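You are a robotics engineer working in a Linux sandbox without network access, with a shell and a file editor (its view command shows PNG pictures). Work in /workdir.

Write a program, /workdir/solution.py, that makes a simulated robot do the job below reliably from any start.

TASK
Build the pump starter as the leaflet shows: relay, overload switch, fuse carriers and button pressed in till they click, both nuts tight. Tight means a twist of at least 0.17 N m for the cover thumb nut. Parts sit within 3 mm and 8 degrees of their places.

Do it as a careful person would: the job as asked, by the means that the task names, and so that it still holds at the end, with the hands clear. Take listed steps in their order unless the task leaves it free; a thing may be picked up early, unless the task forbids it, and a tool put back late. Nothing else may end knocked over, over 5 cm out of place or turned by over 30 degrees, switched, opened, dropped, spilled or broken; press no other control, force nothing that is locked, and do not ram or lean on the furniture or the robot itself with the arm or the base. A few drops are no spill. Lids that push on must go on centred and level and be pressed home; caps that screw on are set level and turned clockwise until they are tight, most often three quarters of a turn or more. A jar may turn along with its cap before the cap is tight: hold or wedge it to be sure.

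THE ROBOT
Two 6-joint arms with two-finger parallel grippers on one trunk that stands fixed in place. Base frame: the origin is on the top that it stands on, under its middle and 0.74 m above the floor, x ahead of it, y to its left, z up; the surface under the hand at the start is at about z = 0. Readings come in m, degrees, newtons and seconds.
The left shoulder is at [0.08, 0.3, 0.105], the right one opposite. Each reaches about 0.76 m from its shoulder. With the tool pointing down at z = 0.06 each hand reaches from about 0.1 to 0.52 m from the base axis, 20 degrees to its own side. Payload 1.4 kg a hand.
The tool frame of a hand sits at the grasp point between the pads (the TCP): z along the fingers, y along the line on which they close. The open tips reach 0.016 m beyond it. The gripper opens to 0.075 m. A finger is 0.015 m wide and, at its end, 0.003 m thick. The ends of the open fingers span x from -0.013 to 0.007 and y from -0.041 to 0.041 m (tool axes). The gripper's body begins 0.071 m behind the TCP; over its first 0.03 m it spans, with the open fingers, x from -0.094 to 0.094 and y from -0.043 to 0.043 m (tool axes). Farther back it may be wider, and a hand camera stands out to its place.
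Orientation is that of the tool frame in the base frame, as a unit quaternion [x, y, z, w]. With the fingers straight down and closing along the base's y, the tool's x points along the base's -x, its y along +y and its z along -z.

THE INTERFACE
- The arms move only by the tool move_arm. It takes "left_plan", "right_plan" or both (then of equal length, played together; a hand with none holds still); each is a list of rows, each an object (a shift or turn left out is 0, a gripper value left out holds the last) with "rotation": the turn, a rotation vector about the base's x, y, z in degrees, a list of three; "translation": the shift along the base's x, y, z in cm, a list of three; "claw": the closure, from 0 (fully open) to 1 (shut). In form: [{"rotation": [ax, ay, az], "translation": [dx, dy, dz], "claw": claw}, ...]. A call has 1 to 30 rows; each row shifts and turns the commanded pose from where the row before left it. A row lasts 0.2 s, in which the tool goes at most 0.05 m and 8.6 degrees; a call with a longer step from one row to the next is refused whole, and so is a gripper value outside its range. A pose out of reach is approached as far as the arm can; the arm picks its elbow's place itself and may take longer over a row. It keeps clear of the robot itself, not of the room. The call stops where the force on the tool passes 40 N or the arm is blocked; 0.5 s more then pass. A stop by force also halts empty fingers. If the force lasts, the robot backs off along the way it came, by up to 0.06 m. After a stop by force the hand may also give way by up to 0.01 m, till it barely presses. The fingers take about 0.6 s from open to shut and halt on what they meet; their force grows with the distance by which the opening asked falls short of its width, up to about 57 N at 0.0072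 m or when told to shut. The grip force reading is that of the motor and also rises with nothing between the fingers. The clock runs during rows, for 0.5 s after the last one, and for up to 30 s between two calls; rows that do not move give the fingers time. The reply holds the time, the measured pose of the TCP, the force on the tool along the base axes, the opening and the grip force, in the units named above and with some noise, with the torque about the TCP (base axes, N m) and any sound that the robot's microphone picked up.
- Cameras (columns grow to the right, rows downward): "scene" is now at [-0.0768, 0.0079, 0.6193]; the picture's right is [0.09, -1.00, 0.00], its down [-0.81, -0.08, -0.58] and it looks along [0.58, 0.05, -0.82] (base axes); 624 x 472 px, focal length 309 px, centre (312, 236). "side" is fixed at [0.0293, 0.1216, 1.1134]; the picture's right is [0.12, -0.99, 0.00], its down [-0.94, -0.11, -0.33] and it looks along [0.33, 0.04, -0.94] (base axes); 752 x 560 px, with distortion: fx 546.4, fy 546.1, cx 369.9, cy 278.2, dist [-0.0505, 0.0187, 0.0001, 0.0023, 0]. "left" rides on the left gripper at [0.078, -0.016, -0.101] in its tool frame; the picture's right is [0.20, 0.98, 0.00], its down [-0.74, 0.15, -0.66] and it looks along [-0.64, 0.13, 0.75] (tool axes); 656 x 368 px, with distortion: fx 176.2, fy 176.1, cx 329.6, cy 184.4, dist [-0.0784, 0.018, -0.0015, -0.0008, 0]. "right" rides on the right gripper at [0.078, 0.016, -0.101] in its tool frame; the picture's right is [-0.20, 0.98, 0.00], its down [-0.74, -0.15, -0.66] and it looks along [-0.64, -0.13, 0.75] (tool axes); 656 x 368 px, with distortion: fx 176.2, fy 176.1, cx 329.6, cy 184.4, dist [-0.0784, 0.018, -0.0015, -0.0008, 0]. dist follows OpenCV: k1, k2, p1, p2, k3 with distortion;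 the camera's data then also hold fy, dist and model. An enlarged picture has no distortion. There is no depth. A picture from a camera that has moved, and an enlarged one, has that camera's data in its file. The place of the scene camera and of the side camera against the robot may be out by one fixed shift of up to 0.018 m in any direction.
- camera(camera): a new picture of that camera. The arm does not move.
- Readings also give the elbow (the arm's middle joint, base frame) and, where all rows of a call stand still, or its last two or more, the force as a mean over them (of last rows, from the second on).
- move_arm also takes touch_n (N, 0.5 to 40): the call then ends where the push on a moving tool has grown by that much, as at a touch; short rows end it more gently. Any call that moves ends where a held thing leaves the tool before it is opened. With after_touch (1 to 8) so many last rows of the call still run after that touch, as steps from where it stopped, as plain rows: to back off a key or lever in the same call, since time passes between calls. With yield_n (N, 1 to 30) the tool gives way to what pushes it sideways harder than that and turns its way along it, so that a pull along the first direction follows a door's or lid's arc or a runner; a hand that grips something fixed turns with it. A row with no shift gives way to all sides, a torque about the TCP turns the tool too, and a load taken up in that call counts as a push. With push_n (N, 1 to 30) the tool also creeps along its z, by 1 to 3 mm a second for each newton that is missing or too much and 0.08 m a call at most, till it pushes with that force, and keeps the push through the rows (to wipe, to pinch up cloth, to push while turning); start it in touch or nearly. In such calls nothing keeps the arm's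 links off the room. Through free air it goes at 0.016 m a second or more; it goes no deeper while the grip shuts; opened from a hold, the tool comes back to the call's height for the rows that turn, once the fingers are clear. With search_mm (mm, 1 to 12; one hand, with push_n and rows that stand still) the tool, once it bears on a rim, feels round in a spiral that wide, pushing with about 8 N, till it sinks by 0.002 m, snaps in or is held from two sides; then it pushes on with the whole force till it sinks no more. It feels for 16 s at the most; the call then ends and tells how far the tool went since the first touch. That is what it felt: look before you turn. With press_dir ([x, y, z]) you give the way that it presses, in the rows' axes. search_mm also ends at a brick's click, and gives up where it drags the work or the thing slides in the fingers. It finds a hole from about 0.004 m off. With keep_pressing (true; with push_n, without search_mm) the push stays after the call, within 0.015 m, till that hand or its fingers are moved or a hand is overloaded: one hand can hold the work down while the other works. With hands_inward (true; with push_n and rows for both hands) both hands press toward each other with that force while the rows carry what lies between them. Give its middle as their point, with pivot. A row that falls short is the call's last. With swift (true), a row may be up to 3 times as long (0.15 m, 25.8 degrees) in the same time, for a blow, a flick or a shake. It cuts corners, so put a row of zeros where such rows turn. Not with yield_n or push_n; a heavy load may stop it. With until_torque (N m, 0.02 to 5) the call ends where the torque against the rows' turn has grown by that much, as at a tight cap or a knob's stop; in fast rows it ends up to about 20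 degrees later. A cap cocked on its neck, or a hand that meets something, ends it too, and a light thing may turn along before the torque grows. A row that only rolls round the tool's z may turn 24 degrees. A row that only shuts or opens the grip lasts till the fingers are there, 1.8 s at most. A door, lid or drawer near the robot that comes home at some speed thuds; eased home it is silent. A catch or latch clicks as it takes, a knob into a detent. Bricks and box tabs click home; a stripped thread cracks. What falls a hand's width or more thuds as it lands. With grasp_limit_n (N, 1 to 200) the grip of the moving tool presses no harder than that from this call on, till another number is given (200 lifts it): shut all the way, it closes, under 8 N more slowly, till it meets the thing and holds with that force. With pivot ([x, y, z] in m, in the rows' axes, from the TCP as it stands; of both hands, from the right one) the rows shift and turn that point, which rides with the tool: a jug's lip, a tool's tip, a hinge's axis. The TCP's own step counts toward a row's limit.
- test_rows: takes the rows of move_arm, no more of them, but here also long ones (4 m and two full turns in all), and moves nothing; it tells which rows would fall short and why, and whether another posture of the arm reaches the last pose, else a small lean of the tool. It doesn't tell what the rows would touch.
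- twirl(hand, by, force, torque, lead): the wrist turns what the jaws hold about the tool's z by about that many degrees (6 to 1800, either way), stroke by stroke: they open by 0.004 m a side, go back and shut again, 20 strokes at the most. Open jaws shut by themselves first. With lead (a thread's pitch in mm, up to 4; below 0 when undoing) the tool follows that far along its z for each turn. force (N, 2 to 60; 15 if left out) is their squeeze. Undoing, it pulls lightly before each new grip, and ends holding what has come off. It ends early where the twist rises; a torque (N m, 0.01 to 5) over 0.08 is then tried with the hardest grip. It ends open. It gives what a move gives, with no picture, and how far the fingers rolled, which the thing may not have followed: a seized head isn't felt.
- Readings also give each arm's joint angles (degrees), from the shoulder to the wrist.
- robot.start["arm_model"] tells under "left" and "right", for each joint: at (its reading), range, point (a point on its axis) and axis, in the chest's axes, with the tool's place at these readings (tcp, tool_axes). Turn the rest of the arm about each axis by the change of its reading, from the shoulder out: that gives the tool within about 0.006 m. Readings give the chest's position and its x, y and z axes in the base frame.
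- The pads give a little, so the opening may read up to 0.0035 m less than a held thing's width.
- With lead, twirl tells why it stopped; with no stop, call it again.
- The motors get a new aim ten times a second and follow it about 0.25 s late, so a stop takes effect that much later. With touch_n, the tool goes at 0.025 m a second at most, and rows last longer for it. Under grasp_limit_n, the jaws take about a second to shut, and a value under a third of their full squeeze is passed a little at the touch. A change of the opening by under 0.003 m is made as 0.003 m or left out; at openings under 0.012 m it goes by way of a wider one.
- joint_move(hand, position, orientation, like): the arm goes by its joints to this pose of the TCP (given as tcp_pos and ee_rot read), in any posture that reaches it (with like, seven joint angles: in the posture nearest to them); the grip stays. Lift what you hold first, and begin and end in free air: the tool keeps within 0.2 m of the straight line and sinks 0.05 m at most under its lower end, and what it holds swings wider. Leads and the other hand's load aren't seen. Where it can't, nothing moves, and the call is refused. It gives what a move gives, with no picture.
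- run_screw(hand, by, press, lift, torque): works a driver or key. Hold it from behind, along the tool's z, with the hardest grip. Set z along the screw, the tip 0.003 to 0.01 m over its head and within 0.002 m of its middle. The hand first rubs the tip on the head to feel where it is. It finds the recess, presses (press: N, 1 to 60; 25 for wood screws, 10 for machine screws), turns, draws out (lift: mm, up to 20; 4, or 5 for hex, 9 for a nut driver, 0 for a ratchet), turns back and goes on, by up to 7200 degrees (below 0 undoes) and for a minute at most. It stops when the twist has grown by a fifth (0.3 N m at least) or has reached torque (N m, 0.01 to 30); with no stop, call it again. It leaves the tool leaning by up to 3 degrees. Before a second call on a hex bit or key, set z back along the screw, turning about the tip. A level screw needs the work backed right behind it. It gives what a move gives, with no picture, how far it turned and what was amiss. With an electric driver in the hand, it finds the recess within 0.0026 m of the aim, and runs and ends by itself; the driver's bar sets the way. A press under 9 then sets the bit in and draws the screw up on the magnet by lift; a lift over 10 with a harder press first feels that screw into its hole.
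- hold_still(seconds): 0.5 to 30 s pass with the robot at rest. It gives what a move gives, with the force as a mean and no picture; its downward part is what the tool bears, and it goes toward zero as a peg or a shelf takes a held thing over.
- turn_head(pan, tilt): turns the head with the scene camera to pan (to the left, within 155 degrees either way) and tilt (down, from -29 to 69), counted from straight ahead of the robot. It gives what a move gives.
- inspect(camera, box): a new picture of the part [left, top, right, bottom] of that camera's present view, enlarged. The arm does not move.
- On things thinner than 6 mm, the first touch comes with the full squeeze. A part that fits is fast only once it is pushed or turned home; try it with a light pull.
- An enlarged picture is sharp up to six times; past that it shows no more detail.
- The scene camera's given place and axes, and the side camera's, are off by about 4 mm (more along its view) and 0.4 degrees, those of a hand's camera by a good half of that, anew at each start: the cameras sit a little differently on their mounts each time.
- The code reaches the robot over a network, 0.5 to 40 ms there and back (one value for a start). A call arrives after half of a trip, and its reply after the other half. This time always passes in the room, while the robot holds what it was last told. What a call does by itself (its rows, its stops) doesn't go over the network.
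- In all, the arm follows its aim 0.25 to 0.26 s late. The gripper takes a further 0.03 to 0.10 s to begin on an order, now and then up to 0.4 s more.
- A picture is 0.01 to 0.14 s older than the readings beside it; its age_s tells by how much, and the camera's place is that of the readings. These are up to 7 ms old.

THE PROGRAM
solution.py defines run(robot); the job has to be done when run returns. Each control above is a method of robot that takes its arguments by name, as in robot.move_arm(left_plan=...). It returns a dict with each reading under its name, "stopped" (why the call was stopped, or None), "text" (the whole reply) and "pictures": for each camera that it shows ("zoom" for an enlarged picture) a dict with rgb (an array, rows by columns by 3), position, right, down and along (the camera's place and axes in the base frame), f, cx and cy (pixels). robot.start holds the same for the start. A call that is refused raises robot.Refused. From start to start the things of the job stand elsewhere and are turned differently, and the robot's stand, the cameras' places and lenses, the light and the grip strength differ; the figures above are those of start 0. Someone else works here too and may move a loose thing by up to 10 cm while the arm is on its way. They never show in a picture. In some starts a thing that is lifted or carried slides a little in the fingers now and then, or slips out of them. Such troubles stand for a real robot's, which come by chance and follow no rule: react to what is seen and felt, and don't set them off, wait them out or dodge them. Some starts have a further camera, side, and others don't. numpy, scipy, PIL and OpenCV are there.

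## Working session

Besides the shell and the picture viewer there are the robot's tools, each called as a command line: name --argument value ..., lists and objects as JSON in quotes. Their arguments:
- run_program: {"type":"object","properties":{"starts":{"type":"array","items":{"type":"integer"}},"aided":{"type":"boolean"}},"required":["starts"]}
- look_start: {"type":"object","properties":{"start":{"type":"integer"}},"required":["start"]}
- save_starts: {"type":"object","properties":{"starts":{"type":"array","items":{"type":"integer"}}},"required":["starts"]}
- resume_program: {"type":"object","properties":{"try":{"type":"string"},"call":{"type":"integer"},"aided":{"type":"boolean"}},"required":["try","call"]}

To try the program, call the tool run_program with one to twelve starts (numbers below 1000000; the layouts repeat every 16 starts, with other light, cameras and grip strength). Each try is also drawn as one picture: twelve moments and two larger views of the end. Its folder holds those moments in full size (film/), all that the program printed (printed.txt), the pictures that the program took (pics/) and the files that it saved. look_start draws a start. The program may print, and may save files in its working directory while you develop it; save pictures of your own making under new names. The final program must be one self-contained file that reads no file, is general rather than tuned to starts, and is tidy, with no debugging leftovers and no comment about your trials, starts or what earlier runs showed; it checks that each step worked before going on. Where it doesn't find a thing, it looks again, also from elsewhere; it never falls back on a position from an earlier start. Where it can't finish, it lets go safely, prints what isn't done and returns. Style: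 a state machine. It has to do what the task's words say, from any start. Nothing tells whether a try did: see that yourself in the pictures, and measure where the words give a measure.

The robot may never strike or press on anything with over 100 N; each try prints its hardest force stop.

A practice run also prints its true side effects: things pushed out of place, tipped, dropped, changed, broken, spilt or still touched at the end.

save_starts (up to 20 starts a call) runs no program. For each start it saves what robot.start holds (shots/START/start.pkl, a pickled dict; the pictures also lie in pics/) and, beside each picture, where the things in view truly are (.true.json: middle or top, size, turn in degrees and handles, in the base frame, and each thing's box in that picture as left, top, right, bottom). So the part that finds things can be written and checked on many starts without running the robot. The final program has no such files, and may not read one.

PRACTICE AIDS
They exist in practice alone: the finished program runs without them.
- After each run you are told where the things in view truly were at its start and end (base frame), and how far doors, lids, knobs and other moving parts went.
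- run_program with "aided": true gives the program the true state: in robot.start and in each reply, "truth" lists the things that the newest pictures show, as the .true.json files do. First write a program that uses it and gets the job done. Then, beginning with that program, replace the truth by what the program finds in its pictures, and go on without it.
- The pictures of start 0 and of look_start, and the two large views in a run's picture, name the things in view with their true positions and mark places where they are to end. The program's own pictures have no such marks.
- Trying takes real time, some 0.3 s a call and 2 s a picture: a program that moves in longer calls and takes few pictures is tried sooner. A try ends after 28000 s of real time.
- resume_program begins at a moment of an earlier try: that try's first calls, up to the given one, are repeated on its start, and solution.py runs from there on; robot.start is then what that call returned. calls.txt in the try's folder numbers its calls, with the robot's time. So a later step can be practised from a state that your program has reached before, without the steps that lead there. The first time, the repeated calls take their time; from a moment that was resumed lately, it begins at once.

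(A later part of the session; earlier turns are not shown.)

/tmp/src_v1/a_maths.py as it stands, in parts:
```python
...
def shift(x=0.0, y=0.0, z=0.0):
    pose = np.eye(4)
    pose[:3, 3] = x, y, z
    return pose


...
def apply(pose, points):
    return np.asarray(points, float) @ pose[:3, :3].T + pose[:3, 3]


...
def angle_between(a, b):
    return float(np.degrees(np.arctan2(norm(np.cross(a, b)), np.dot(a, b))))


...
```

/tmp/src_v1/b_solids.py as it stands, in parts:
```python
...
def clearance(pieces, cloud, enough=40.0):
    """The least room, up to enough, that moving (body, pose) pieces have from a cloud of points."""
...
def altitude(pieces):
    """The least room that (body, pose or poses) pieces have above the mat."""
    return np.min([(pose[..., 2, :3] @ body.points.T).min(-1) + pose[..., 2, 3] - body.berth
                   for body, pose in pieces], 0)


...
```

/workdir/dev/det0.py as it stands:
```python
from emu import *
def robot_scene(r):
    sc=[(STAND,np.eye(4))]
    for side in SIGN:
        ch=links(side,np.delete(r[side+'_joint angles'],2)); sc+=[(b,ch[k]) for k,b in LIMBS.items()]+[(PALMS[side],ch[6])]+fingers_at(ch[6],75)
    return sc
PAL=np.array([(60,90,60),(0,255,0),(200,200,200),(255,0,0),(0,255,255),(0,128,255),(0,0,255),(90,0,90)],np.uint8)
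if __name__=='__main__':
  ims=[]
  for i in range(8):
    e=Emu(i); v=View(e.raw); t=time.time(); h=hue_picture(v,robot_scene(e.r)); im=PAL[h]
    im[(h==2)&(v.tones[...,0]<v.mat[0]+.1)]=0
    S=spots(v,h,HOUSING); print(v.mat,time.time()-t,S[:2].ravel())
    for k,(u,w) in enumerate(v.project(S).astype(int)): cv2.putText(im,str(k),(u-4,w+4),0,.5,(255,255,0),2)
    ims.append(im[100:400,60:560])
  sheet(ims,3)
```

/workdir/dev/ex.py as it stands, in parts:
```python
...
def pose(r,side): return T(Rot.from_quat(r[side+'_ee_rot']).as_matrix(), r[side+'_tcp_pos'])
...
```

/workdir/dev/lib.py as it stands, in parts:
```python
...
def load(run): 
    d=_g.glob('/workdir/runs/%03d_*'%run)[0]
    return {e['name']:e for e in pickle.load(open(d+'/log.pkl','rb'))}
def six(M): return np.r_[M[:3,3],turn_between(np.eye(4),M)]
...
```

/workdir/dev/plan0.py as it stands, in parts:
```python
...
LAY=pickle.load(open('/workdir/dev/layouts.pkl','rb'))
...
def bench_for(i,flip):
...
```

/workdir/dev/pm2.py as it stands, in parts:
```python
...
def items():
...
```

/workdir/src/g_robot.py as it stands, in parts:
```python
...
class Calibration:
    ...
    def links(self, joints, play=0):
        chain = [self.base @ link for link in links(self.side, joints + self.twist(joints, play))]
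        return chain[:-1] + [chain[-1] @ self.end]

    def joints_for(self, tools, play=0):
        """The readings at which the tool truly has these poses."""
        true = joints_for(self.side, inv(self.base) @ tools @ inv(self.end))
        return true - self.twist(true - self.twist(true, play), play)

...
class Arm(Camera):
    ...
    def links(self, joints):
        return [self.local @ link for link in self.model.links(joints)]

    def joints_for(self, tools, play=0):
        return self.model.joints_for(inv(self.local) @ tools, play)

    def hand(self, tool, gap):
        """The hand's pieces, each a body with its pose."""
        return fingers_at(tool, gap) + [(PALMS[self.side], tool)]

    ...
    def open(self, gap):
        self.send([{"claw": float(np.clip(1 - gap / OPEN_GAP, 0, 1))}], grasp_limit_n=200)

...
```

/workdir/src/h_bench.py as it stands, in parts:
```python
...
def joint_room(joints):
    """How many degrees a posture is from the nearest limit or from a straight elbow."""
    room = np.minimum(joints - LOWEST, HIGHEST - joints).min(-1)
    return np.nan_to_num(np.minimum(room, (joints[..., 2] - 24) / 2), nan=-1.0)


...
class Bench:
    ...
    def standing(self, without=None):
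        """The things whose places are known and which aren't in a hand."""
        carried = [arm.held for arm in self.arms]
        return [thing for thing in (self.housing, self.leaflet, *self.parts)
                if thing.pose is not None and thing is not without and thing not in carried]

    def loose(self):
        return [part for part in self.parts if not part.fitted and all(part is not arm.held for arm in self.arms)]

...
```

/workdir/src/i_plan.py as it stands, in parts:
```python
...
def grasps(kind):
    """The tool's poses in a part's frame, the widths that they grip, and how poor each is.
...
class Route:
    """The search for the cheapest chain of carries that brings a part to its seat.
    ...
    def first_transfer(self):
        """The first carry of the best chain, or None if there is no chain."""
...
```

```bash
cd /workdir; sed -n 55,100p src/h_bench.py; cat src/c_models.py
```

```text
        """Everything that a picture may show, as (body, pose)."""
        carried = [(arm.held.kind.body, arm.tool @ arm.grip) for arm in self.arms if arm.held not in (None, without)]
        return self.robot_scene() + carried + [(thing.kind.body, thing.pose)
                                               for thing in self.standing(without) if thing.known]

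    def obstacles(self, arm, without=None, alone=False):
        """Points on everything that this arm must not touch; alone leaves the other arm out."""
        clouds = [STAND_CLOUD] + [apply(thing.pose, thing.kind.cloud) for thing in self.standing(without)]
        if self.leaflet.known:
            clouds.append(apply(self.leaflet.pose, BACK_WALL))
        for other in self.arms:
            if other is not arm and not alone:
                chain = other.links(other.joints)
                clouds += [apply(chain[link], cloud) for link, cloud in LIMB_CLOUDS.items()]
                clouds += [apply(pose, body.points) for body, pose in other.hand(other.tool, other.gap)]
        return np.vstack(clouds)

    # Moving

    def room(self, arm, joints, cloud):
        """How far the arm and its load are, in this posture, from the cloud and the mat."""
        chain = arm.links(joints)
        hand = arm.hand(chain[-1], arm.gap) + ([(arm.held.kind.body, chain[-1] @ arm.grip)] if arm.held else [])
        return arm_room(hand, chain, cloud, min(70.0, altitude(hand)))

    def waypoints(self, arm, end):
        """Postures that may lead away from this one: straight up, lifted back, drawn in, at random."""
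        tool = arm.links(end)[-1]
        above = [end, *arm.joints_for(np.array([shift(z=rise) @ tool for rise in (25, 55, 90)]))]
        lifted = [posture - (0, back, 0, 0, 0, 0) for posture in above for back in (0, 12, 28)]
        near = end - (0, 12, 0, 0, 0, 0) + self.random.normal(size=(30, 6)) * (10, 10, 12, 16, 14, 20)
        return [*lifted[1:], tucked(end), tucked(end) - (0, 15, 15, 0, 0, 0), tucked(end) - (0, 20, 30, 20, 0, 0), *near]

    def way(self, arm, goal, berth, widening):
        """The shortest list of postures to the goal on which the room widens up to berth, or None."""
        cloud, nodes = self.obstacles(arm), [arm.joints, goal]
        ends = [(arm.links(end)[-1][:3, 3], self.room(arm, end, cloud)) for end in nodes]
        nodes = np.array(nodes + [via for end in nodes for via in self.waypoints(arm, end) if joint_room(via) > 2])
        lengths = np.abs(nodes[:, None] - nodes) @ LEVERS + 150
        failures = np.zeros(len(nodes))

        @functools.cache
        def room_at(a, b, share):
            joints = nodes[a] + share * (nodes[b] - nodes[a])
            here = arm.links(joints)[-1][:3, 3]
            needed = min(berth, *(min(0.8 * room, room - 1.5) + widening * norm(here - end) for end, room in ends))
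# --------------------------------------------------------------------------------------------
# The things of the job
# --------------------------------------------------------------------------------------------

MAT_HUE, GREEN_HUE, NO_HUE, BLUE_HUE, YELLOW_HUE, ORANGE_HUE, RED_HUE = range(7)
GREY, FLOOR_GREY, DARK, BLACK = (175, 178, 180), (125, 126, 128), (62, 62, 68), (42, 42, 46)
STEEL, GOLD, BRASS, WHITE = (135, 140, 160), (235, 195, 90), (215, 175, 75), (220, 220, 222)
BLUE, YELLOW, GREEN = (45, 90, 200), (215, 175, 40), (60, 180, 90)
ORANGE, RED, HOLE = (235, 125, 45), (205, 50, 55), (8, 8, 8)

# The housing's frame: origin on the mat under its middle, x to the right, y to the back.
FLOOR, WALL_TOP, NOTCH_FLOOR, STUD_TOP = 12.3, 41.0, 20.5, 96.7
STUDS, NOTCHES, FRONT_WALL = (-67.0, 67.0), (-48.0, -14.0), -51.5
BEVEL, FILM = 0.95, 0.01
CORE = np.array([9.7, 0, -8.2])  # a lower corner of the piece of a grommet that fills the notch


def housing_solids():
    solids = [block((-105, 105), (-70.1, 70.1), (0, 8.1), STEEL),
              block((-77, 77), (-52, 52), (8, FLOOR), FLOOR_GREY, traced=False),
              block((-78, 78), (50, 53.05), (6, WALL_TOP), GREY),
              block((-78, 78), (-53.05, -50), (6, NOTCH_FLOOR), GREY)]
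    for span in ((-78, -58.1), (-37.9, -24.1), (-3.9, 78)):
        solids.append(block(span, (-53.05, -50), (NOTCH_FLOOR - 2, WALL_TOP), GREY))
    for side, stud in zip((-1, 1), STUDS):
        solids += [block((side * 75.05, side * 78), (-53.05, 53.05), (6, WALL_TOP), GREY),
                   lathe([(3.8, 12), (3.8, 76.5), (3.3, 77)], BRASS, (stud, 0), 16),
                   lathe([(2.9, 75), (2.9, STUD_TOP - 2.6), (1.5, STUD_TOP)], WHITE, (stud, 0), 16),
                   block((side * 78, side * 95), (-11, 11), (8, 14))]
        solids += [lathe([(6, 8), (6, 12)], None, (side * 96, y), 8) for y in (-61.5, 61.5)]

    def wall(thickness, top):
        return [(0, FLOOR), (0, top - 1.3), (0.7, top), (thickness, top), (thickness, FLOOR)]

    for x, y, half_x, half_y in ((2, 26, 11, 14), (44, 27, 9, 16), (18, -23, 7, 18), (48, -23, 7, 18)):
        solids += rim(oblong(x, y, half_x + 0.7, half_y + 0.7), wall(2.45, 21.7), FLOOR_GREY)
        solids += [block((x - half_x / 2, x + half_x / 2), (v - 2, v + 2), (FLOOR - FILM, FLOOR + 0.7), GOLD)
                   for v in (y - half_y / 2, y + half_y / 2)]
    solids += rim(oblong(-31, -17, 27.5, 8.5), wall(3, 20.9), GREY)
    solids += rim(circle(-44, 25, 15.3), wall(3.2, 26.9), GREY)
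    return solids


def case(half, colour):
    return block(*((-size, size) for size in half), colour, BEVEL)


def label(half_x, half_y, top):
    return block((-half_x, half_x), (-half_y, half_y), (top - FILM, top + 0.2), WHITE)


def terminal_solids():
    return [case((27, 8, 11), ORANGE)] + [lathe([(2.7, 11 - FILM), (2.7, 11.4)], STEEL, (x, 0), 12)
                                          for x in (-20, -10, 0, 10, 20)]


def capacitor_solids():
    return [lathe([(14, -27.3), (15.15, -26.15), (15.15, 26.15), (14, 27.3)], WHITE, sides=36),
            lathe([(15.15 + FILM, 8.6), (15.15 + FILM, 18.5)], BLUE, sides=36), lathe([(9, 27), (9, 34)], sides=8)]


def grommet_solids():
    cheeks = [block((-13, 13), (side * 2.05, side * 6.1), (-11.45, 11.45), BLACK, BEVEL) for side in (-1, 1)]
    return cheeks + [block((-CORE[0], CORE[0]), (-3.5, 3.5), (CORE[2], 11.4), BLACK, 0.6)]


def cover_solids():
    return [block((-78, 78), (-53, 53), (-20.2, 20), GREY, 0.4), lathe([(25.9, 0), (25.9, 20 + FILM)], YELLOW, sides=36),
            lathe([(17.9, 20), (17.9, 34.8), (16.9, 35.8)], GREY, sides=36),
            lathe([(5.8, 35.8 - FILM), (5.8, 43.3), (5.4, 43.7)], DARK, sides=16),
            block((-35.1, 35.1), (-53 - FILM, 53 + FILM), (-12.7, 11.3), BLUE),
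            *(lathe([(4, 0), (4, 20 + FILM)], HOLE, (stud, 0), 16) for stud in STUDS)]


def nut_solids():
    return [lathe([(12, -3.2), (12, 7.9), (11.4, 8.5)], BLACK, sides=36), lathe([(7.6, -8.5), (7.6, 0)], BLACK),
            lathe([(11.4, 0), (11.4, 8.5 + FILM)], (72, 72, 80), sides=36),
            lathe([(3.4, 0), (3.4, 8.5 + 2 * FILM)], HOLE, sides=16)]


def leaflet_solids():
    def sheet(low, high, colour):
        return Solid(apply(shift(z=3) @ rx(-30), list(itertools.product((-210, 210), (0, 6), (low, high)))), colour)

    return [sheet(0, 110, (200, 198, 185)), sheet(110, 302, None)]


class Kind:
    """A sort of thing. Its frame is upright, in the middle of its main piece of these half sizes.

    patch: the height and size of the patch of its hue by which it is spotted. marked: a label or
    knob tells its top, and it is laid out on its side. handle: the half sizes and the height of
    the piece to grip, of which the fingers take bite.
    """

    def __init__(self, name, solids, half, hue, round_=False, marked=False, spacing=1.0,
                 patch=None, handle=None, bite=15.0, squeeze=45.0):
        self.name, self.body, self.half = name, Body(solids, spacing), np.array(half, float)
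        self.outline = Body(solids, 0.7 * spacing, relief=0.0)
        self.mark = marked and Body([Solid(solids[0].points, solids[0].colour, traced=False), solids[1]], relief=0.0)
        self.hue, self.round, self.marked, self.bite, self.squeeze = hue, round_, marked, bite, squeeze
        self.radius = norm(self.body.points, axis=1).max()
        self.cloud = self.body.cloud(2.5 * spacing + 0.5)
        self.patch = patch or (min(half) * 1.3, np.median(half))
        self.handle = handle or (half, 0.0)
        self.rests = [shift(z=half[2])]
        if self.radius < 50:
            self.rests += [shift(z=half[0]) @ ry(90), shift(z=half[2]) @ rx(180)]
            self.rests += [] if round_ else [shift(z=half[1]) @ rx(90)]


HOUSING = Kind("housing", housing_solids(), (78, 53, 0), NO_HUE, spacing=2.0, patch=(25, 60))
LEAFLET = Kind("leaflet", leaflet_solids(), (210, 0, 0), NO_HUE, spacing=6.0)
TERMINAL = Kind("terminal block", terminal_solids(), (27, 8, 11), ORANGE_HUE, bite=10.5)
RELAY = Kind("relay", [case((11, 14, 19), BLUE), label(7, 10, 19)], (11, 14, 19), BLUE_HUE, marked=True)
OVERLOAD = Kind("overload switch", [case((9, 16, 17), YELLOW),
                                    lathe([(4.4, 17 - FILM), (4.4, 21.7), (4, 22.1)], BLACK, sides=16)],
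                (9, 16, 17), YELLOW_HUE, marked=True)
FUSE = Kind("fuse carrier", [case((7, 18, 15), GREEN), label(3.1, 11.1, 15)], (7, 18, 15), GREEN_HUE,
            marked=True, bite=14)
CAPACITOR = Kind("capacitor", capacitor_solids(), (15, 15, 27.3), NO_HUE, round_=True, patch=(40, 15), bite=19)
GROMMET = Kind("grommet", grommet_solids(), (13, 6, 11.5), NO_HUE, bite=12, squeeze=25)
COVER = Kind("cover", cover_solids(), (78, 53, 20), YELLOW_HUE, spacing=2.0, patch=(40, 24),
             handle=((17.9, 17.9, 7.9), 27.9), bite=12.3)
NUT = Kind("thumb nut", nut_solids(), (12, 12, 8.5), NO_HUE, round_=True, bite=11.5)
BUTTON = Kind("button", [lathe([(13, -8), (14, -7), (14, 6.3), (12, 8)], RED)], (14, 14, 8), RED_HUE,
              round_=True, bite=11)


class Step:
    """One step of the leaflet: a kind of part and its seat in the housing's frame.

    entry: how far it goes down from where it first meets its seat. lift: how high above the seat
    it is clear of what is round it. finish: what has to happen to it there.
    """

    def __init__(self, kind, place, entry, lift, finish):
        self.kind, self.entry, self.lift, self.finish = kind, entry, lift, finish
        self.seat = shift(*place) @ shift(z=kind.half[2])


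COVER_TOP = 80.3
STEPS = [Step(TERMINAL, (-31, -17, FLOOR), 8.6, 36, "seat"),
         Step(RELAY, (2, 26, FLOOR), 9.4, 36, "click"),
         Step(OVERLOAD, (44, 27, FLOOR), 9.4, 36, "click"),
         Step(FUSE, (18, -23, FLOOR), 9.4, 36, "click"),
         Step(FUSE, (48, -23, FLOOR), 9.4, 36, "click"),
         Step(CAPACITOR, (-44, 25, FLOOR), 14.6, 36, "seat"),
         *(Step(GROMMET, (notch, FRONT_WALL, WALL_TOP - 23), 19.7, 36, "seat") for notch in NOTCHES),
         Step(COVER, (0, 0, COVER_TOP - 40), 18.5, 66, "seat"),
         *(Step(NUT, (stud, 0, COVER_TOP - 0.5), 16.7, 28, "tighten") for stud in STUDS),
         Step(BUTTON, (0, 0, COVER_TOP + 15.8), 8.2, 25, "click")]


class Thing:
    """One thing on the bench. Its pose is where it was last seen; known says that this still holds.

    belief is how much speaks for its label or knob being at the top of that pose.
    """

    def __init__(self, kind):
        self.kind, self.pose, self.known, self.fitted, self.belief = kind, None, False, False, 0.0

    def place(self, pose):
        self.pose, self.known = pose, True
```

```bash
cd /workdir/dev; export OMP_NUM_THREADS=1 OPENBLAS_NUM_THREADS=1; cat > t2.py <<'E'
from plan0 import *
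b=bench_for(2,0)
fs=[p for p in b.loose() if p.kind is FUSE]
print([six(p.pose) for p in fs]); print(six(b.housing.pose), six(b.leaflet.pose))
print([(t['name'],np.array(t['centre'])*1000,t['yaw'],t['tilt']) for t in LAY[2]['T'] if 'fuse' in t['name']])
P,W,C=grasps(FUSE)
for f in fs:
  for arm in b.arms:
    tools=f.pose@P; ok=tools[:,2,2]<-0.55
    j=arm.joints_for(tools[ok]); r=joint_room(j); r2=joint_room(arm.joints_for(shift(z=32)@tools[ok])); alt=altitude(arm.hand(tools[ok],0))
    for i in np.argsort(-r)[:8]: print(arm.side,j[i].round(),'%.1f %.1f alt %.1f w %.0f tilt %.0f'%(r[i],r2[i],alt[i],W[ok][i],angle_between(tools[ok][i][:3,2],-Z)))
E
python t2.py
```

```text
[array([463.  , -78.  ,   7.  ,  58.11,  75.73, -58.11]), array([519.  ,  11.  ,   7.  , -83.03,  59.22,  83.03])]
[ 379.96 -110.63    0.      0.      0.    -89.88] [589.51 -75.32   0.    -0.    -0.   -91.  ]
[('fuse carrier', array([463., -78.,   7.]), -75.0, 90), ('fuse carrier', array([519.,  11.,   7.]), 109.0, 90)]
left [ 35.  35.  94.   4.  59. -27.] 34.8 33.1 alt -2.0 w 36 tilt 53
left [ 36.  37.  87.  13.  62. -28.] 31.6 29.7 alt 4.6 w 36 tilt 48
left [ 37.  39.  82.  21.  65. -29.] 28.8 26.7 alt 5.1 w 36 tilt 44
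left [ 55.  49.  65.  40. 139.  59.] 20.7 18.4 alt -2.0 w 30 tilt 53
left [ 40.  48.  60.  43.  72. -31.] 18.1 14.9 alt 3.5 w 36 tilt 32
left [ 54.  50.  60.  46. 134.  60.] 18.1 15.2 alt 4.6 w 30 tilt 48
left [ 52.  52.  55.  51. 130.  60.] 15.7 12.4 alt 5.1 w 30 tilt 44
left [ 41.  58.  39.  60.  77. -31.] 7.6 0.4 alt 3.5 w 36 tilt 24
right [ 33.  16. 121.  -5. 103.  12.] 48.7 46.9 alt 4.6 w 30 tilt 48
right [ 34.  15. 127. -15. 105.  11.] 48.0 49.8 alt -2.0 w 30 tilt 53
right [ 32.  17. 117.   2. 102.  13.] 46.3 44.4 alt 5.1 w 30 tilt 44
right [ 31.  24. 100.  23.  98.  14.] 38.2 36.0 alt 3.5 w 30 tilt 32
right [30. 30. 89. 36. 96. 14.] 32.4 30.0 alt 3.5 w 30 tilt 24
right [10. 46. 75. 61. 53. 84.] 25.5 21.5 alt 5.7 w 36 tilt 37
right [ 9. 48. 75. 61. 48. 82.] 25.4 21.6 alt -3.1 w 36 tilt 42
right [15. 43. 75. 61. 66. 90.] 25.3 21.0 alt 3.5 w 36 tilt 24
left [ 23.  36.  92.   9.  53. -34.] 33.9 32.2 alt -2.0 w 36 tilt 53
left [ 24.  37.  86.  18.  57. -36.] 31.0 29.0 alt 4.6 w 36 tilt 48
left [ 25.  39.  81.  25.  60. -37.] 28.4 26.2 alt 5.1 w 36 tilt 44
left [ 44.  42.  80.  26. 135.  49.] 27.8 25.8 alt -2.0 w 30 tilt 53
left [ 42.  43.  74.  33. 131.  51.] 25.1 22.9 alt 4.6 w 30 tilt 48
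left [ 41.  45.  70.  38. 127.  51.] 22.8 20.2 alt 5.1 w 30 tilt 44
left [ 28.  47.  61.  45.  69. -38.] 18.7 15.6 alt 3.5 w 36 tilt 32
left [ 37.  52.  52.  55. 116.  52.] 13.9 9.9 alt 3.5 w 30 tilt 32
right [ 38.  32. 101.  -5. 105.  12.] 38.3 36.8 alt -2.0 w 30 tilt 53
right [ 38.  34.  94.   4. 104.  13.] 35.0 33.2 alt 4.6 w 30 tilt 48
right [ 37.  36.  88.  12. 103.  13.] 32.0 30.1 alt 5.1 w 30 tilt 44
right [36. 45. 66. 36. 99. 14.] 20.8 17.9 alt 3.5 w 30 tilt 32
right [35. 56. 44. 55. 96. 15.] 10.2 4.9 alt 3.5 w 30 tilt 24
right [ 22.  nan  nan  nan  nan -86.] -1.0 -1.0 alt -2.0 w 36 tilt 53
right [ 24.  nan  nan  nan  nan -83.] -1.0 -1.0 alt 5.1 w 36 tilt 44
right [ 23.  nan  nan  nan  nan -84.] -1.0 -1.0 alt 4.6 w 36 tilt 48
```

```bash
cd /workdir/dev; export OMP_NUM_THREADS=1 OPENBLAS_NUM_THREADS=1; cat > t2.py <<'E'
from plan0 import *
b=bench_for(2,0)
print([(p.kind.name,six(p.pose)[:3]) for p in b.parts])
for st in STEPS[:3]:
    p=[p for p in b.loose() if p.kind is st.kind][0]; p.pose=b.housing.pose@st.seat; p.fitted=True
fs=[p for p in b.loose() if p.kind is FUSE]
fs[0].pose=b.housing.pose@STEPS[3].seat; fs[0].fitted=True
P,W,C=grasps(FUSE)
for f in fs[1:]:
  for arm in b.arms:
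    tools=f.pose@P; ok=tools[:,2,2]<-0.55; tools=tools[ok]
    j=arm.joints_for(tools); r=joint_room(j); r2=joint_room(arm.joints_for(shift(z=32)@tools)); alt=altitude(arm.hand(tools,0))
    for i in np.argsort(-r)[:10]:
        hand=arm.hand(tools[i],W[ok][i]+16); ch=arm.links(j[i])
        rooms={t.kind.name:round(float(clearance(hand+[(LIMBS[2], ch[2]), (LIMBS[3], ch[3])],apply(t.pose,t.kind.cloud),20)),1) for t in b.standing(f)}
        print(arm.side,j[i].round(),'%.1f %.1f alt %.1f w %.0f tilt %.0f'%(r[i],r2[i],alt[i],W[ok][i],angle_between(tools[i][:3,2],-Z)),{k:v for k,v in rooms.items() if v<15})
E
python t2.py
```

```text
[('terminal block', array([204., -83.,  11.])), ('relay', array([ 487., -184.,   11.])), ('overload switch', array([378.,  59.,   9.])), ('fuse carrier', array([463., -78.,   7.])), ('fuse carrier', array([519.,  11.,   7.])), ('capacitor', array([386. , 210. ,  27.3])), ('grommet', array([441. ,  77. ,  11.5])), ('grommet', array([208. ,  54. ,  11.5])), ('cover', array([ 455., -355.,   20.])), ('thumb nut', array([ 237. , -132. ,    8.5])), ('thumb nut', array([ 289. , -392. ,    8.5])), ('button', array([ 217., -316.,    8.]))]
left [ 23.  36.  92.   9.  53. -34.] 33.9 32.2 alt -2.0 w 36 tilt 53 {}
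left [ 24.  37.  86.  18.  57. -36.] 31.0 29.0 alt 4.6 w 36 tilt 48 {}
left [ 25.  39.  81.  25.  60. -37.] 28.4 26.2 alt 5.1 w 36 tilt 44 {}
left [ 44.  42.  80.  26. 135.  49.] 27.8 25.8 alt -2.0 w 30 tilt 53 {'housing': -14.2, 'terminal block': -11.9}
left [ 42.  43.  74.  33. 131.  51.] 25.1 22.9 alt 4.6 w 30 tilt 48 {'housing': -7.6, 'terminal block': -11.3}
left [ 41.  45.  70.  38. 127.  51.] 22.8 20.2 alt 5.1 w 30 tilt 44 {'housing': -8.8, 'terminal block': -9.0}
left [ 28.  47.  61.  45.  69. -38.] 18.7 15.6 alt 3.5 w 36 tilt 32 {}
left [ 37.  52.  52.  55. 116.  52.] 13.9 9.9 alt 3.5 w 30 tilt 32 {'housing': -7.2}
left [ 30.  56.  44.  60.  74. -39.] 9.9 4.4 alt 3.5 w 36 tilt 24 {}
left [ 35.  61.  34.  69. 109.  52.] 4.9 -1.0 alt 3.5 w 30 tilt 24 {'housing': -4.1}
right [ 38.  32. 101.  -5. 105.  12.] 38.3 36.8 alt -2.0 w 30 tilt 53 {'housing': -10.0, 'terminal block': 8.4}
right [ 38.  34.  94.   4. 104.  13.] 35.0 33.2 alt 4.6 w 30 tilt 48 {'housing': -7.8, 'terminal block': 10.9}
right [ 37.  36.  88.  12. 103.  13.] 32.0 30.1 alt 5.1 w 30 tilt 44 {'housing': -6.9, 'terminal block': 12.8}
right [36. 45. 66. 36. 99. 14.] 20.8 17.9 alt 3.5 w 30 tilt 32 {'housing': 4.5}
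right [35. 56. 44. 55. 96. 15.] 10.2 4.9 alt 3.5 w 30 tilt 24 {'housing': 7.9}
right [ 22.  nan  nan  nan  nan -86.] -1.0 -1.0 alt -2.0 w 36 tilt 53 {}
right [ 24.  nan  nan  nan  nan -83.] -1.0 -1.0 alt 5.1 w 36 tilt 44 {}
right [ 23.  nan  nan  nan  nan -84.] -1.0 -1.0 alt 4.6 w 36 tilt 48 {}
right [ 28.  nan  nan  nan  nan -79.] -1.0 -1.0 alt 3.5 w 36 tilt 32 {}
right [ 48.  nan  nan  nan  nan -56.] -1.0 -1.0 alt 5.7 w 36 tilt 37 {}
```

```bash
cd /workdir/dev; export OMP_NUM_THREADS=1 OPENBLAS_NUM_THREADS=1; cat >> t2.py <<'E'
R=Route(b,STEPS[4],fs[1]); c0=Route.check
def chk(s,p,h):
    before=s.pick[p,h],s.put[p,h]; c0(s,p,h)
    if p==0:
        arm,g,w,poor=s.holds[h]; tool=s.places[p]@g; hand=arm.hand(tool,w+16); ch=arm.links(arm.joints_for(tool))
        print('check',p,h,arm.side,w,before,s.pick[p,h],clearance(hand,apply(ch[1],LIMB_CLOUDS[1]),10),clearance(hand,s.clouds[arm],10),clearance(hand,STAND_CLOUD,10),clearance(hand,apply(b.leaflet.pose,BACK_WALL),10))
Route.check=chk
t=time.time(); T=R.first_transfer(); print(T and T.cost,len(R.checked),time.time()-t,np.isfinite(R.pick[0]).sum(),R.pick.shape)
E
python t2.py | tail -n +22
```

```text
check 0 80 left 36.0 (np.float64(2.2188857704279497), np.float64(4.608745997645368)) 2.2188857704279497 10 10 10 10
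check 0 79 left 36.0 (np.float64(2.454536549762491), np.float64(4.806173766762784)) 2.454536549762491 10 10 10 10
25.04261653631764 96 2.5821149349212646 11 (1587, 432)
```

```bash
cd /workdir/dev; export OMP_NUM_THREADS=1 OPENBLAS_NUM_THREADS=1; cat > t2.py <<'E'
from plan0 import *
b=bench_for(2,0)
for st in STEPS[:3]:
    p=[p for p in b.loose() if p.kind is st.kind][0]; p.pose=b.housing.pose@st.seat; p.fitted=True
fs=[p for p in b.loose() if p.kind is FUSE]
fs[1].pose=b.housing.pose@STEPS[3].seat; fs[1].fitted=True
P,W,C=grasps(FUSE)
for f in fs[:1]:
  for arm in b.arms:
    tools=f.pose@P; ok=tools[:,2,2]<-0.55; tools=tools[ok]
    j=arm.joints_for(tools); r=joint_room(j); r2=joint_room(arm.joints_for(shift(z=32)@tools)); alt=altitude(arm.hand(tools,0))
    for i in np.argsort(-r):
        if r[i]<0 or alt[i]<2: continue
        hand=arm.hand(tools[i],W[ok][i]+16); ch=arm.links(j[i])
        rooms={t.kind.name:round(float(clearance(hand+[(LIMBS[2], ch[2]), (LIMBS[3], ch[3])],apply(t.pose,t.kind.cloud),20)),1) for t in b.standing(f)}
        hand=arm.hand(tools[i],W[ok][i]+6)
        print(arm.side,j[i].round(),'%.1f %.1f alt %.1f w %.0f tilt %.0f'%(r[i],r2[i],alt[i],W[ok][i],angle_between(tools[i][:3,2],-Z)),{k:v for k,v in rooms.items() if v<15},'%.1f'%clearance(hand,apply(b.housing.pose,HOUSING.cloud),20))
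E
python t2.py; ls ../shots | head -30 | tr '\n' ' '
```

```text
left [ 36.  37.  87.  13.  62. -28.] 31.6 29.7 alt 4.6 w 36 tilt 48 {'housing': -2.7} -4.2
left [ 37.  39.  82.  21.  65. -29.] 28.8 26.7 alt 5.1 w 36 tilt 44 {'housing': -2.6} -4.1
left [ 40.  48.  60.  43.  72. -31.] 18.1 14.9 alt 3.5 w 36 tilt 32 {'housing': -3.5} -3.8
left [ 54.  50.  60.  46. 134.  60.] 18.1 15.2 alt 4.6 w 30 tilt 48 {'housing': -5.5, 'relay': -2.1, 'overload switch': 4.6, 'fuse carrier': 6.4} -5.5
left [ 52.  52.  55.  51. 130.  60.] 15.7 12.4 alt 5.1 w 30 tilt 44 {'housing': -7.0, 'relay': 2.1, 'overload switch': 8.2, 'fuse carrier': 5.8} -7.0
left [ 41.  58.  39.  60.  77. -31.] 7.6 0.4 alt 3.5 w 36 tilt 24 {'housing': -3.9} -3.5
left [  58.   52.   65.   49.  125. -111.] 6.8 6.8 alt 5.7 w 30 tilt 37 {'housing': -11.4, 'terminal block': -10.7, 'relay': -5.4, 'overload switch': -3.5, 'fuse carrier': -16.0} -11.4
left [ 49.  61.  35.  67. 118.  60.] 5.4 -1.0 alt 3.5 w 30 tilt 32 {'housing': -0.3, 'relay': 14.0, 'fuse carrier': 6.0} -0.3
left [  54.   55.   52.   62.  112. -113.] 5.1 5.1 alt 3.5 w 30 tilt 24 {'housing': -5.1, 'terminal block': -3.2, 'relay': -5.1, 'overload switch': -2.8, 'fuse carrier': -4.9} -3.9
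left [  51.   64.   32.   78.  101. -115.] 3.0 -1.0 alt 3.5 w 30 tilt 12 {'housing': -2.9, 'terminal block': 14.9, 'relay': -4.1, 'overload switch': 4.8, 'fuse carrier': 7.9} -1.4
right [ 33.  16. 121.  -5. 103.  12.] 48.7 46.9 alt 4.6 w 30 tilt 48 {'housing': -3.1, 'relay': -2.1, 'overload switch': 4.6, 'fuse carrier': 13.6} -3.0
right [ 32.  17. 117.   2. 102.  13.] 46.3 44.4 alt 5.1 w 30 tilt 44 {'housing': -2.9, 'relay': 2.1, 'overload switch': 8.2, 'fuse carrier': 12.5} -1.5
right [ 31.  24. 100.  23.  98.  14.] 38.2 36.0 alt 3.5 w 30 tilt 32 {'housing': -0.3, 'relay': 14.0, 'fuse carrier': 13.0} -0.3
right [30. 30. 89. 36. 96. 14.] 32.4 30.0 alt 3.5 w 30 tilt 24 {'housing': 0.0} 1.7
right [10. 46. 75. 61. 53. 84.] 25.5 21.5 alt 5.7 w 36 tilt 37 {'housing': -2.6, 'relay': 8.1, 'overload switch': 4.3} -0.6
right [15. 43. 75. 61. 66. 90.] 25.3 21.0 alt 3.5 w 36 tilt 24 {'housing': -0.6, 'relay': 6.1, 'overload switch': 5.3} -1.1
right [ 15.  42.  74.  62.  42. -89.] 24.8 19.6 alt 4.6 w 36 tilt 48 {'housing': 0.8, 'relay': 10.7, 'overload switch': 3.4} -0.6
right [ 17.  42.  73.  62.  46. -88.] 24.7 19.7 alt 5.1 w 36 tilt 44 {'housing': 0.8, 'relay': 10.2, 'overload switch': 6.6} -0.6
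right [ 22.  41.  72.  62.  58. -82.] 23.8 19.4 alt 3.5 w 36 tilt 32 {'housing': 0.8, 'relay': 7.4} 0.6
right [19. 42. 72. 64. 78. 94.] 23.8 17.9 alt 3.5 w 36 tilt 12 {'housing': -1.9, 'relay': 6.5, 'overload switch': 12.1} -1.4
right [ 25.  41.  69.  64.  66. -79.] 22.6 17.6 alt 3.5 w 36 tilt 24 {'housing': 0.5, 'relay': 7.4} 0.2
right [29. 42. 68. 57. 93. 13.] 22.1 19.1 alt 3.5 w 30 tilt 12 {'housing': -0.5} 1.4
right [ 29.  44.  64.  67.  78. -75.] 20.2 13.9 alt 3.5 w 36 tilt 12 {'housing': -1.3, 'relay': 6.3} -0.1
right [24. 43. 68. 68. 90. 99.] 19.3 13.4 alt 3.5 w 36 tilt 0 {'housing': -2.6, 'relay': 7.6} -1.4
right [ 34.  48.  58.  72.  90. -71.] 15.8 8.6 alt 3.5 w 36 tilt 0 {'housing': -3.5, 'relay': 5.8} -0.5
right [ 28.  45.  62.  74. 102. 104.] 13.9 6.8 alt 3.5 w 36 tilt 12 {'housing': -4.1, 'relay': 10.6} -1.4
right [ 38.  55.  49.  80. 101. -67.] 8.5 0.7 alt 3.5 w 36 tilt 12 {'housing': -4.3, 'relay': 10.6} -2.2
right [28. 59. 37. 82. 90. 13.] 6.2 -6.7 alt 3.5 w 30 tilt 0 {'housing': -0.7} 1.1
right [ 33.  51.  53.  83. 113. 109.] 5.4 -2.3 alt 3.5 w 36 tilt 24 {'housing': -3.9} -3.5
0 1 10 11 12 13 14 15 2 3 4 5 6 7 8 9 
```

```bash
cd /workdir/dev; export OMP_NUM_THREADS=1 OPENBLAS_NUM_THREADS=1; grep -l "layouts.pkl" *.py; cat > t2.py <<'E'
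from plan0 import *
for i in range(16):
    f=[f for f in sorted(_g.glob('/workdir/shots/%d/pics/*scene*.true.json'%i))] if 0 else None
import glob
for i in range(16):
    f=glob.glob('/workdir/shots/%d/**/*scene*.true.json'%i,recursive=True)[0]; J=json.load(open(f))
    T=J if isinstance(J,list) else J.get('things',J)
    h=[t for t in T if 'housing' in t['name'] or 'plate' in t['name'] or 'starter' in t['name']]
    print(i,six(LAY[i]['H']),[(t['name'],t.get('centre') or t.get('top')) for t in h if 'cover' not in t['name']])
E
python t2.py
```

```text
layouts.py
plan0.py
0 [ 316.33   88.91    0.     -0.     -0.   -134.73] []
1 [311.5  133.87   0.    -0.    -0.   -90.02] []
2 [ 379.96 -110.63    0.      0.      0.    -89.88] []
3 [ 372.54 -109.99    0.     -0.     -0.    -90.07] []
4 [324.46 -49.62   0.     0.     0.   -89.85] []
5 [381.69 185.23   0.    -0.    -0.   -90.2 ] []
6 [258.62 200.45   0.    -0.    -0.   -90.03] []
7 [ 375.98 -117.25    0.      0.      0.    -89.77] []
8 [ 368.84 -112.36    0.     -0.     -0.    -90.12] []
9 [372.17  -0.24   0.    -0.    -0.   -90.01] []
10 [ 358.95 -107.38    0.     -0.     -0.    -90.02] []
11 [ 384.24 -214.45    0.      0.      0.    -89.83] []
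12 [ 373.1  -206.81    0.      0.      0.    -89.92] []
13 [ 364.84 -119.7     0.     -0.     -0.    -90.  ] []
14 [322.2   45.53   0.     0.     0.   -89.85] []
15 [ 366.62 -116.14    0.     -0.     -0.    -90.13] []
```

look_start --start 2

```text
time: 0.0
left_tcp_pos: [0.3958, 0.2965, 0.1103]
left_ee_rot: [0.0, 1.0, -0.003, -0.015]
left_force: [-0.7, -0.9, 1.6]
left_wrist_torque: [-0.02, 0.0, 0.03]
left_finger_gap: 0.075
left_finger_force: 0.0
left_joint angles: [0.4, 25.9, 0.0, 76.4, 79.5, 89.7, 0.4]
left_elbow: [0.1951, 0.299, 0.343]
right_tcp_pos: [0.3967, -0.2968, 0.119]
right_ee_rot: [0.001, 1.0, 0.003, -0.019]
right_force: [0.1, -0.4, -0.5]
right_wrist_torque: [-0.02, 0.02, 0.0]
right_finger_gap: 0.075
right_finger_force: 0.1
right_joint angles: [0.4, 26.6, 0.0, 73.5, 82.1, 89.7, 0.5]
right_elbow: [0.1982, -0.2989, 0.3409]
chest position: [-0.0001, -0.0, 0.1049]
chest axes: [[1.0, 0.0, 0.0], [0.0, 1.0, 0.0], [0.0, 0.0, 1.0]]
head pan, tilt: [-9.5, 52.2]
pictures: runs/029_start2/pics/000_scene.png, runs/029_start2/pics/000_right.png, runs/029_start2/pics/000_left.png, runs/029_start2/pics/000_side.png
```

```bash
cd /workdir; cat dev/layouts.py; python - <<'E'
import cv2
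im=cv2.imread('/workdir/shots/2/pics/000_scene.png') if __import__('os').path.exists('/workdir/shots/2/pics/000_scene.png') else None
print(im.shape)
cv2.imwrite('/tmp/a.png',cv2.resize(im[90:280,200:460],None,fx=3,fy=3,interpolation=cv2.INTER_CUBIC))
E
python -c "
import json,glob
J=json.load(open(glob.glob('/workdir/shots/2/pics/*scene*.true.json')[0])); T=J if isinstance(J,list) else J
print([ (t['name'],t.get('centre')) for t in (T if isinstance(T,list) else T['things'])])"
```

```text
"""housing poses of all 16 layouts from the side/scene pictures + truth -> layouts.pkl"""
from det0 import *
out={}
for i in range(16):
    s=pickle.load(open(f'/workdir/shots/{i}/start.pkl','rb')); rob=robot_scene(s); T={}
    for cam in ('scene','side','left','right'):
        J=json.load(open(f'/workdir/shots/{i}/pics/000_{cam}.true.json')); J=J if isinstance(J,list) else J['things']
        for t in J: T[(t['name'],tuple(t['centre']))]=t
    best=0,None
    for cam in ('side','scene'):
        p=s['pictures'][cam]; v=View(p); big=View(dict(p,rgb=cv2.resize(v.rgb,None,fx=2,fy=2,interpolation=cv2.INTER_CUBIC),f=p['f']*2,fy=p.get('fy',p['f'])*2,cx=p['cx']*2,cy=p['cy']*2,dist=None))
        h=hue_picture(v,rob)
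        for S in spots(v,h,HOUSING,4):
            if not(150<S[0]<600 and abs(S[1])<350): continue
            m,P=recognise(big,HOUSING,S,rob,HOUSING.rests)
            if m>best[0]: best=m,P
            if m>.5: break
        if cam=='side':
            mat,pts=from_above(v,h==MAT_HUE,0.,0.); outline=ConvexHull(pts[cv2.erode(mat,np.ones((7,7)))>0][:,:2]).equations
        if best[0]>.5: break
    H=shift(*best[1][:2,3])@rz(heading(best[1][:3,0])); out[i]=dict(H=H,T=list(T.values()),outline=outline,start={k:x for k,x in s.items()})
    print(i,'%.2f'%best[0],six(H)[[0,1,5]],len(T),'studs',[[int(norm(apply(H,(x,0,0))[:2]-shoulder(sd)[:2])) for sd in SIGN] for x in STUDS],flush=True)
pickle.dump(out,open('layouts.pkl','wb'))
(472, 624, 3)
[('run capacitor', [0.386, 0.21, 0.031]), ('terminal block', [0.204, -0.083, 0.011]), ('cable grommet', [0.441, 0.077, 0.011]), ('cable grommet', [0.208, 0.054, 0.011]), ('starter cover', [0.455, -0.355, 0.032]), ('start relay', [0.487, -0.184, 0.011]), ('overload switch', [0.378, 0.059, 0.009]), ('fuse carrier', [0.463, -0.078, 0.007]), ('fuse carrier', [0.519, 0.011, 0.007]), ('cover thumb nut', [0.237, -0.132, 0.009]), ('cover thumb nut', [0.289, -0.392, 0.009]), ('stop button', [0.217, -0.316, 0.008]), ('leaflet', [0.686, -0.077, 0.133])]
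```

View /tmp/a.png

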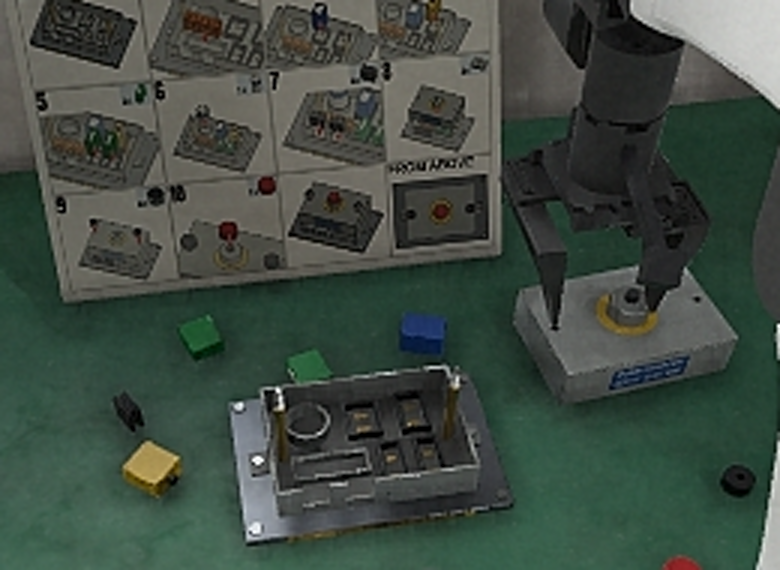

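```bash
cd /workdir/dev; export OMP_NUM_THREADS=1 OPENBLAS_NUM_THREADS=1; cat det1.py; (time python det1.py 0,1,2,3 > /tmp/det_a.txt 2>&1 &) ; time python det1.py 4,5,6,7 > /tmp/det_b.txt 2>&1; sleep 5; cat /tmp/det_a.txt /tmp/det_b.txt | cut -c1-220 | tail -60
```

```text
from det0 import *
def zoom(e,v,P,radius,fix):
    half=max(radius*v.focal[0]/v.depth(P),236/6); u,w=v.project(P); a=half*312/236
    u=np.clip(u,a,624-a); w=np.clip(w,half,472-half)
    return View(e.inspect('scene',[int(u-a),int(w-half),int(u+a),int(w+half)])['pictures']['zoom'],fix,v.mat)
ims=[]
for i in map(int,sys.argv[1].split(',')):
    e=Emu(i); v=View(e.raw); t=time.time(); rob=robot_scene(e.r); h=hue_picture(v,rob); fix=np.eye(4)
    for S in spots(v,h,HOUSING):
        z=zoom(e,v,S,150,fix); m,p=recognise(z,HOUSING,S,rob,HOUSING.rests); print('housing',S,'%.2f'%m,'%.1fs'%(time.time()-t))
        if p is not None and m>.3:
            f=fit([z],HOUSING.body,p,freedoms(p,(5,5,15),(1,1,2)),rob,(8,4,3)); print('   ',f.score,six(f.pose))
            if f.score>.6: break
    H=shift(*f.pose[:2,3])@rz(heading(f.pose[:3,0])); fix=H@inv(f.pose); v=View(e.raw,fix); known=[(HOUSING.body,H)]
    h=hue_picture(v,rob+known); t=time.time(); sc,p=find_leaflet(v,h,H); f=fit([v],LEAFLET.body,p,on_mat(p,10),rob+known,(5,3)); tl=[x for x in e.truth if x['name']=='leaflet'][0]
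    print('leaflet %.2f %.2f'%(sc,f.score),apply(f.pose,(0,96.5,133))-np.array(tl['centre'])*1000,heading(f.pose[:3,0])-tl['yaw'],six(inv(H)@f.pose)[[0,1,5]],'%.1fs'%(time.time()-t)); known.append((LEAFLET.body,f.pose))
    for kind,n in ((COVER,1),(RELAY,1),(OVERLOAD,1),(TERMINAL,1),(BUTTON,1),(CAPACITOR,1),(FUSE,2),(GROMMET,2),(NUT,2)):
        h=hue_picture(v,rob+known); t=time.time(); out=[]
        for S in spots(v,h,kind):
            z=zoom(e,v,S,kind.radius*1.3+20,fix); m,p=recognise(z,kind,S,rob+known,kind.rests[1:2] if kind.marked else kind.rests[:1])
            if p is None: out.append('none'); continue
            d=min((np.array(x['centre'])*1000-p[:3,3] for x in e.truth if kind.name in x['name']),key=norm)
            out.append('%.2f(%.0f,%.0f|%.1f)'%(m,d[0],d[1],agreement(z,kind,p,rob+known)[1]) if norm(d)<30 else 'x%.2f'%m)
            if m>.55 and norm(d)<30: known.append((kind.body,p)); n-=1
            if not n: break
        print('  ',kind.name,*out,'%.1fs'%(time.time()-t),'MISSING' if n else '')
Traceback (most recent call last):
  File "/workdir/dev/det1.py", line 10, in <module>
    z=zoom(e,v,S,150,fix); m,p=recognise(z,HOUSING,S,rob,HOUSING.rests); print('housing',S,'%.2f'%m,'%.1fs'%(time.time()-t))
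  File "/workdir/dev/det1.py", line 5, in zoom
    return View(e.inspect('scene',[int(u-a),int(w-half),int(u+a),int(w+half)])['pictures']['zoom'],fix,v.mat)
TypeError: View.__init__() takes from 2 to 3 positional arguments but 4 were given
Traceback (most recent call last):
  File "/workdir/dev/det1.py", line 10, in <module>
    z=zoom(e,v,S,150,fix); m,p=recognise(z,HOUSING,S,rob,HOUSING.rests); print('housing',S,'%.2f'%m,'%.1fs'%(time.time()-t))
  File "/workdir/dev/det1.py", line 5, in zoom
    return View(e.inspect('scene',[int(u-a),int(w-half),int(u+a),int(w+half)])['pictures']['zoom'],fix,v.mat)
TypeError: View.__init__() takes from 2 to 3 positional arguments but 4 were given
real	0m6.625s
user	0m6.049s
sys	0m0.294s

real	0m6.673s
user	0m6.058s
sys	0m0.337s
```

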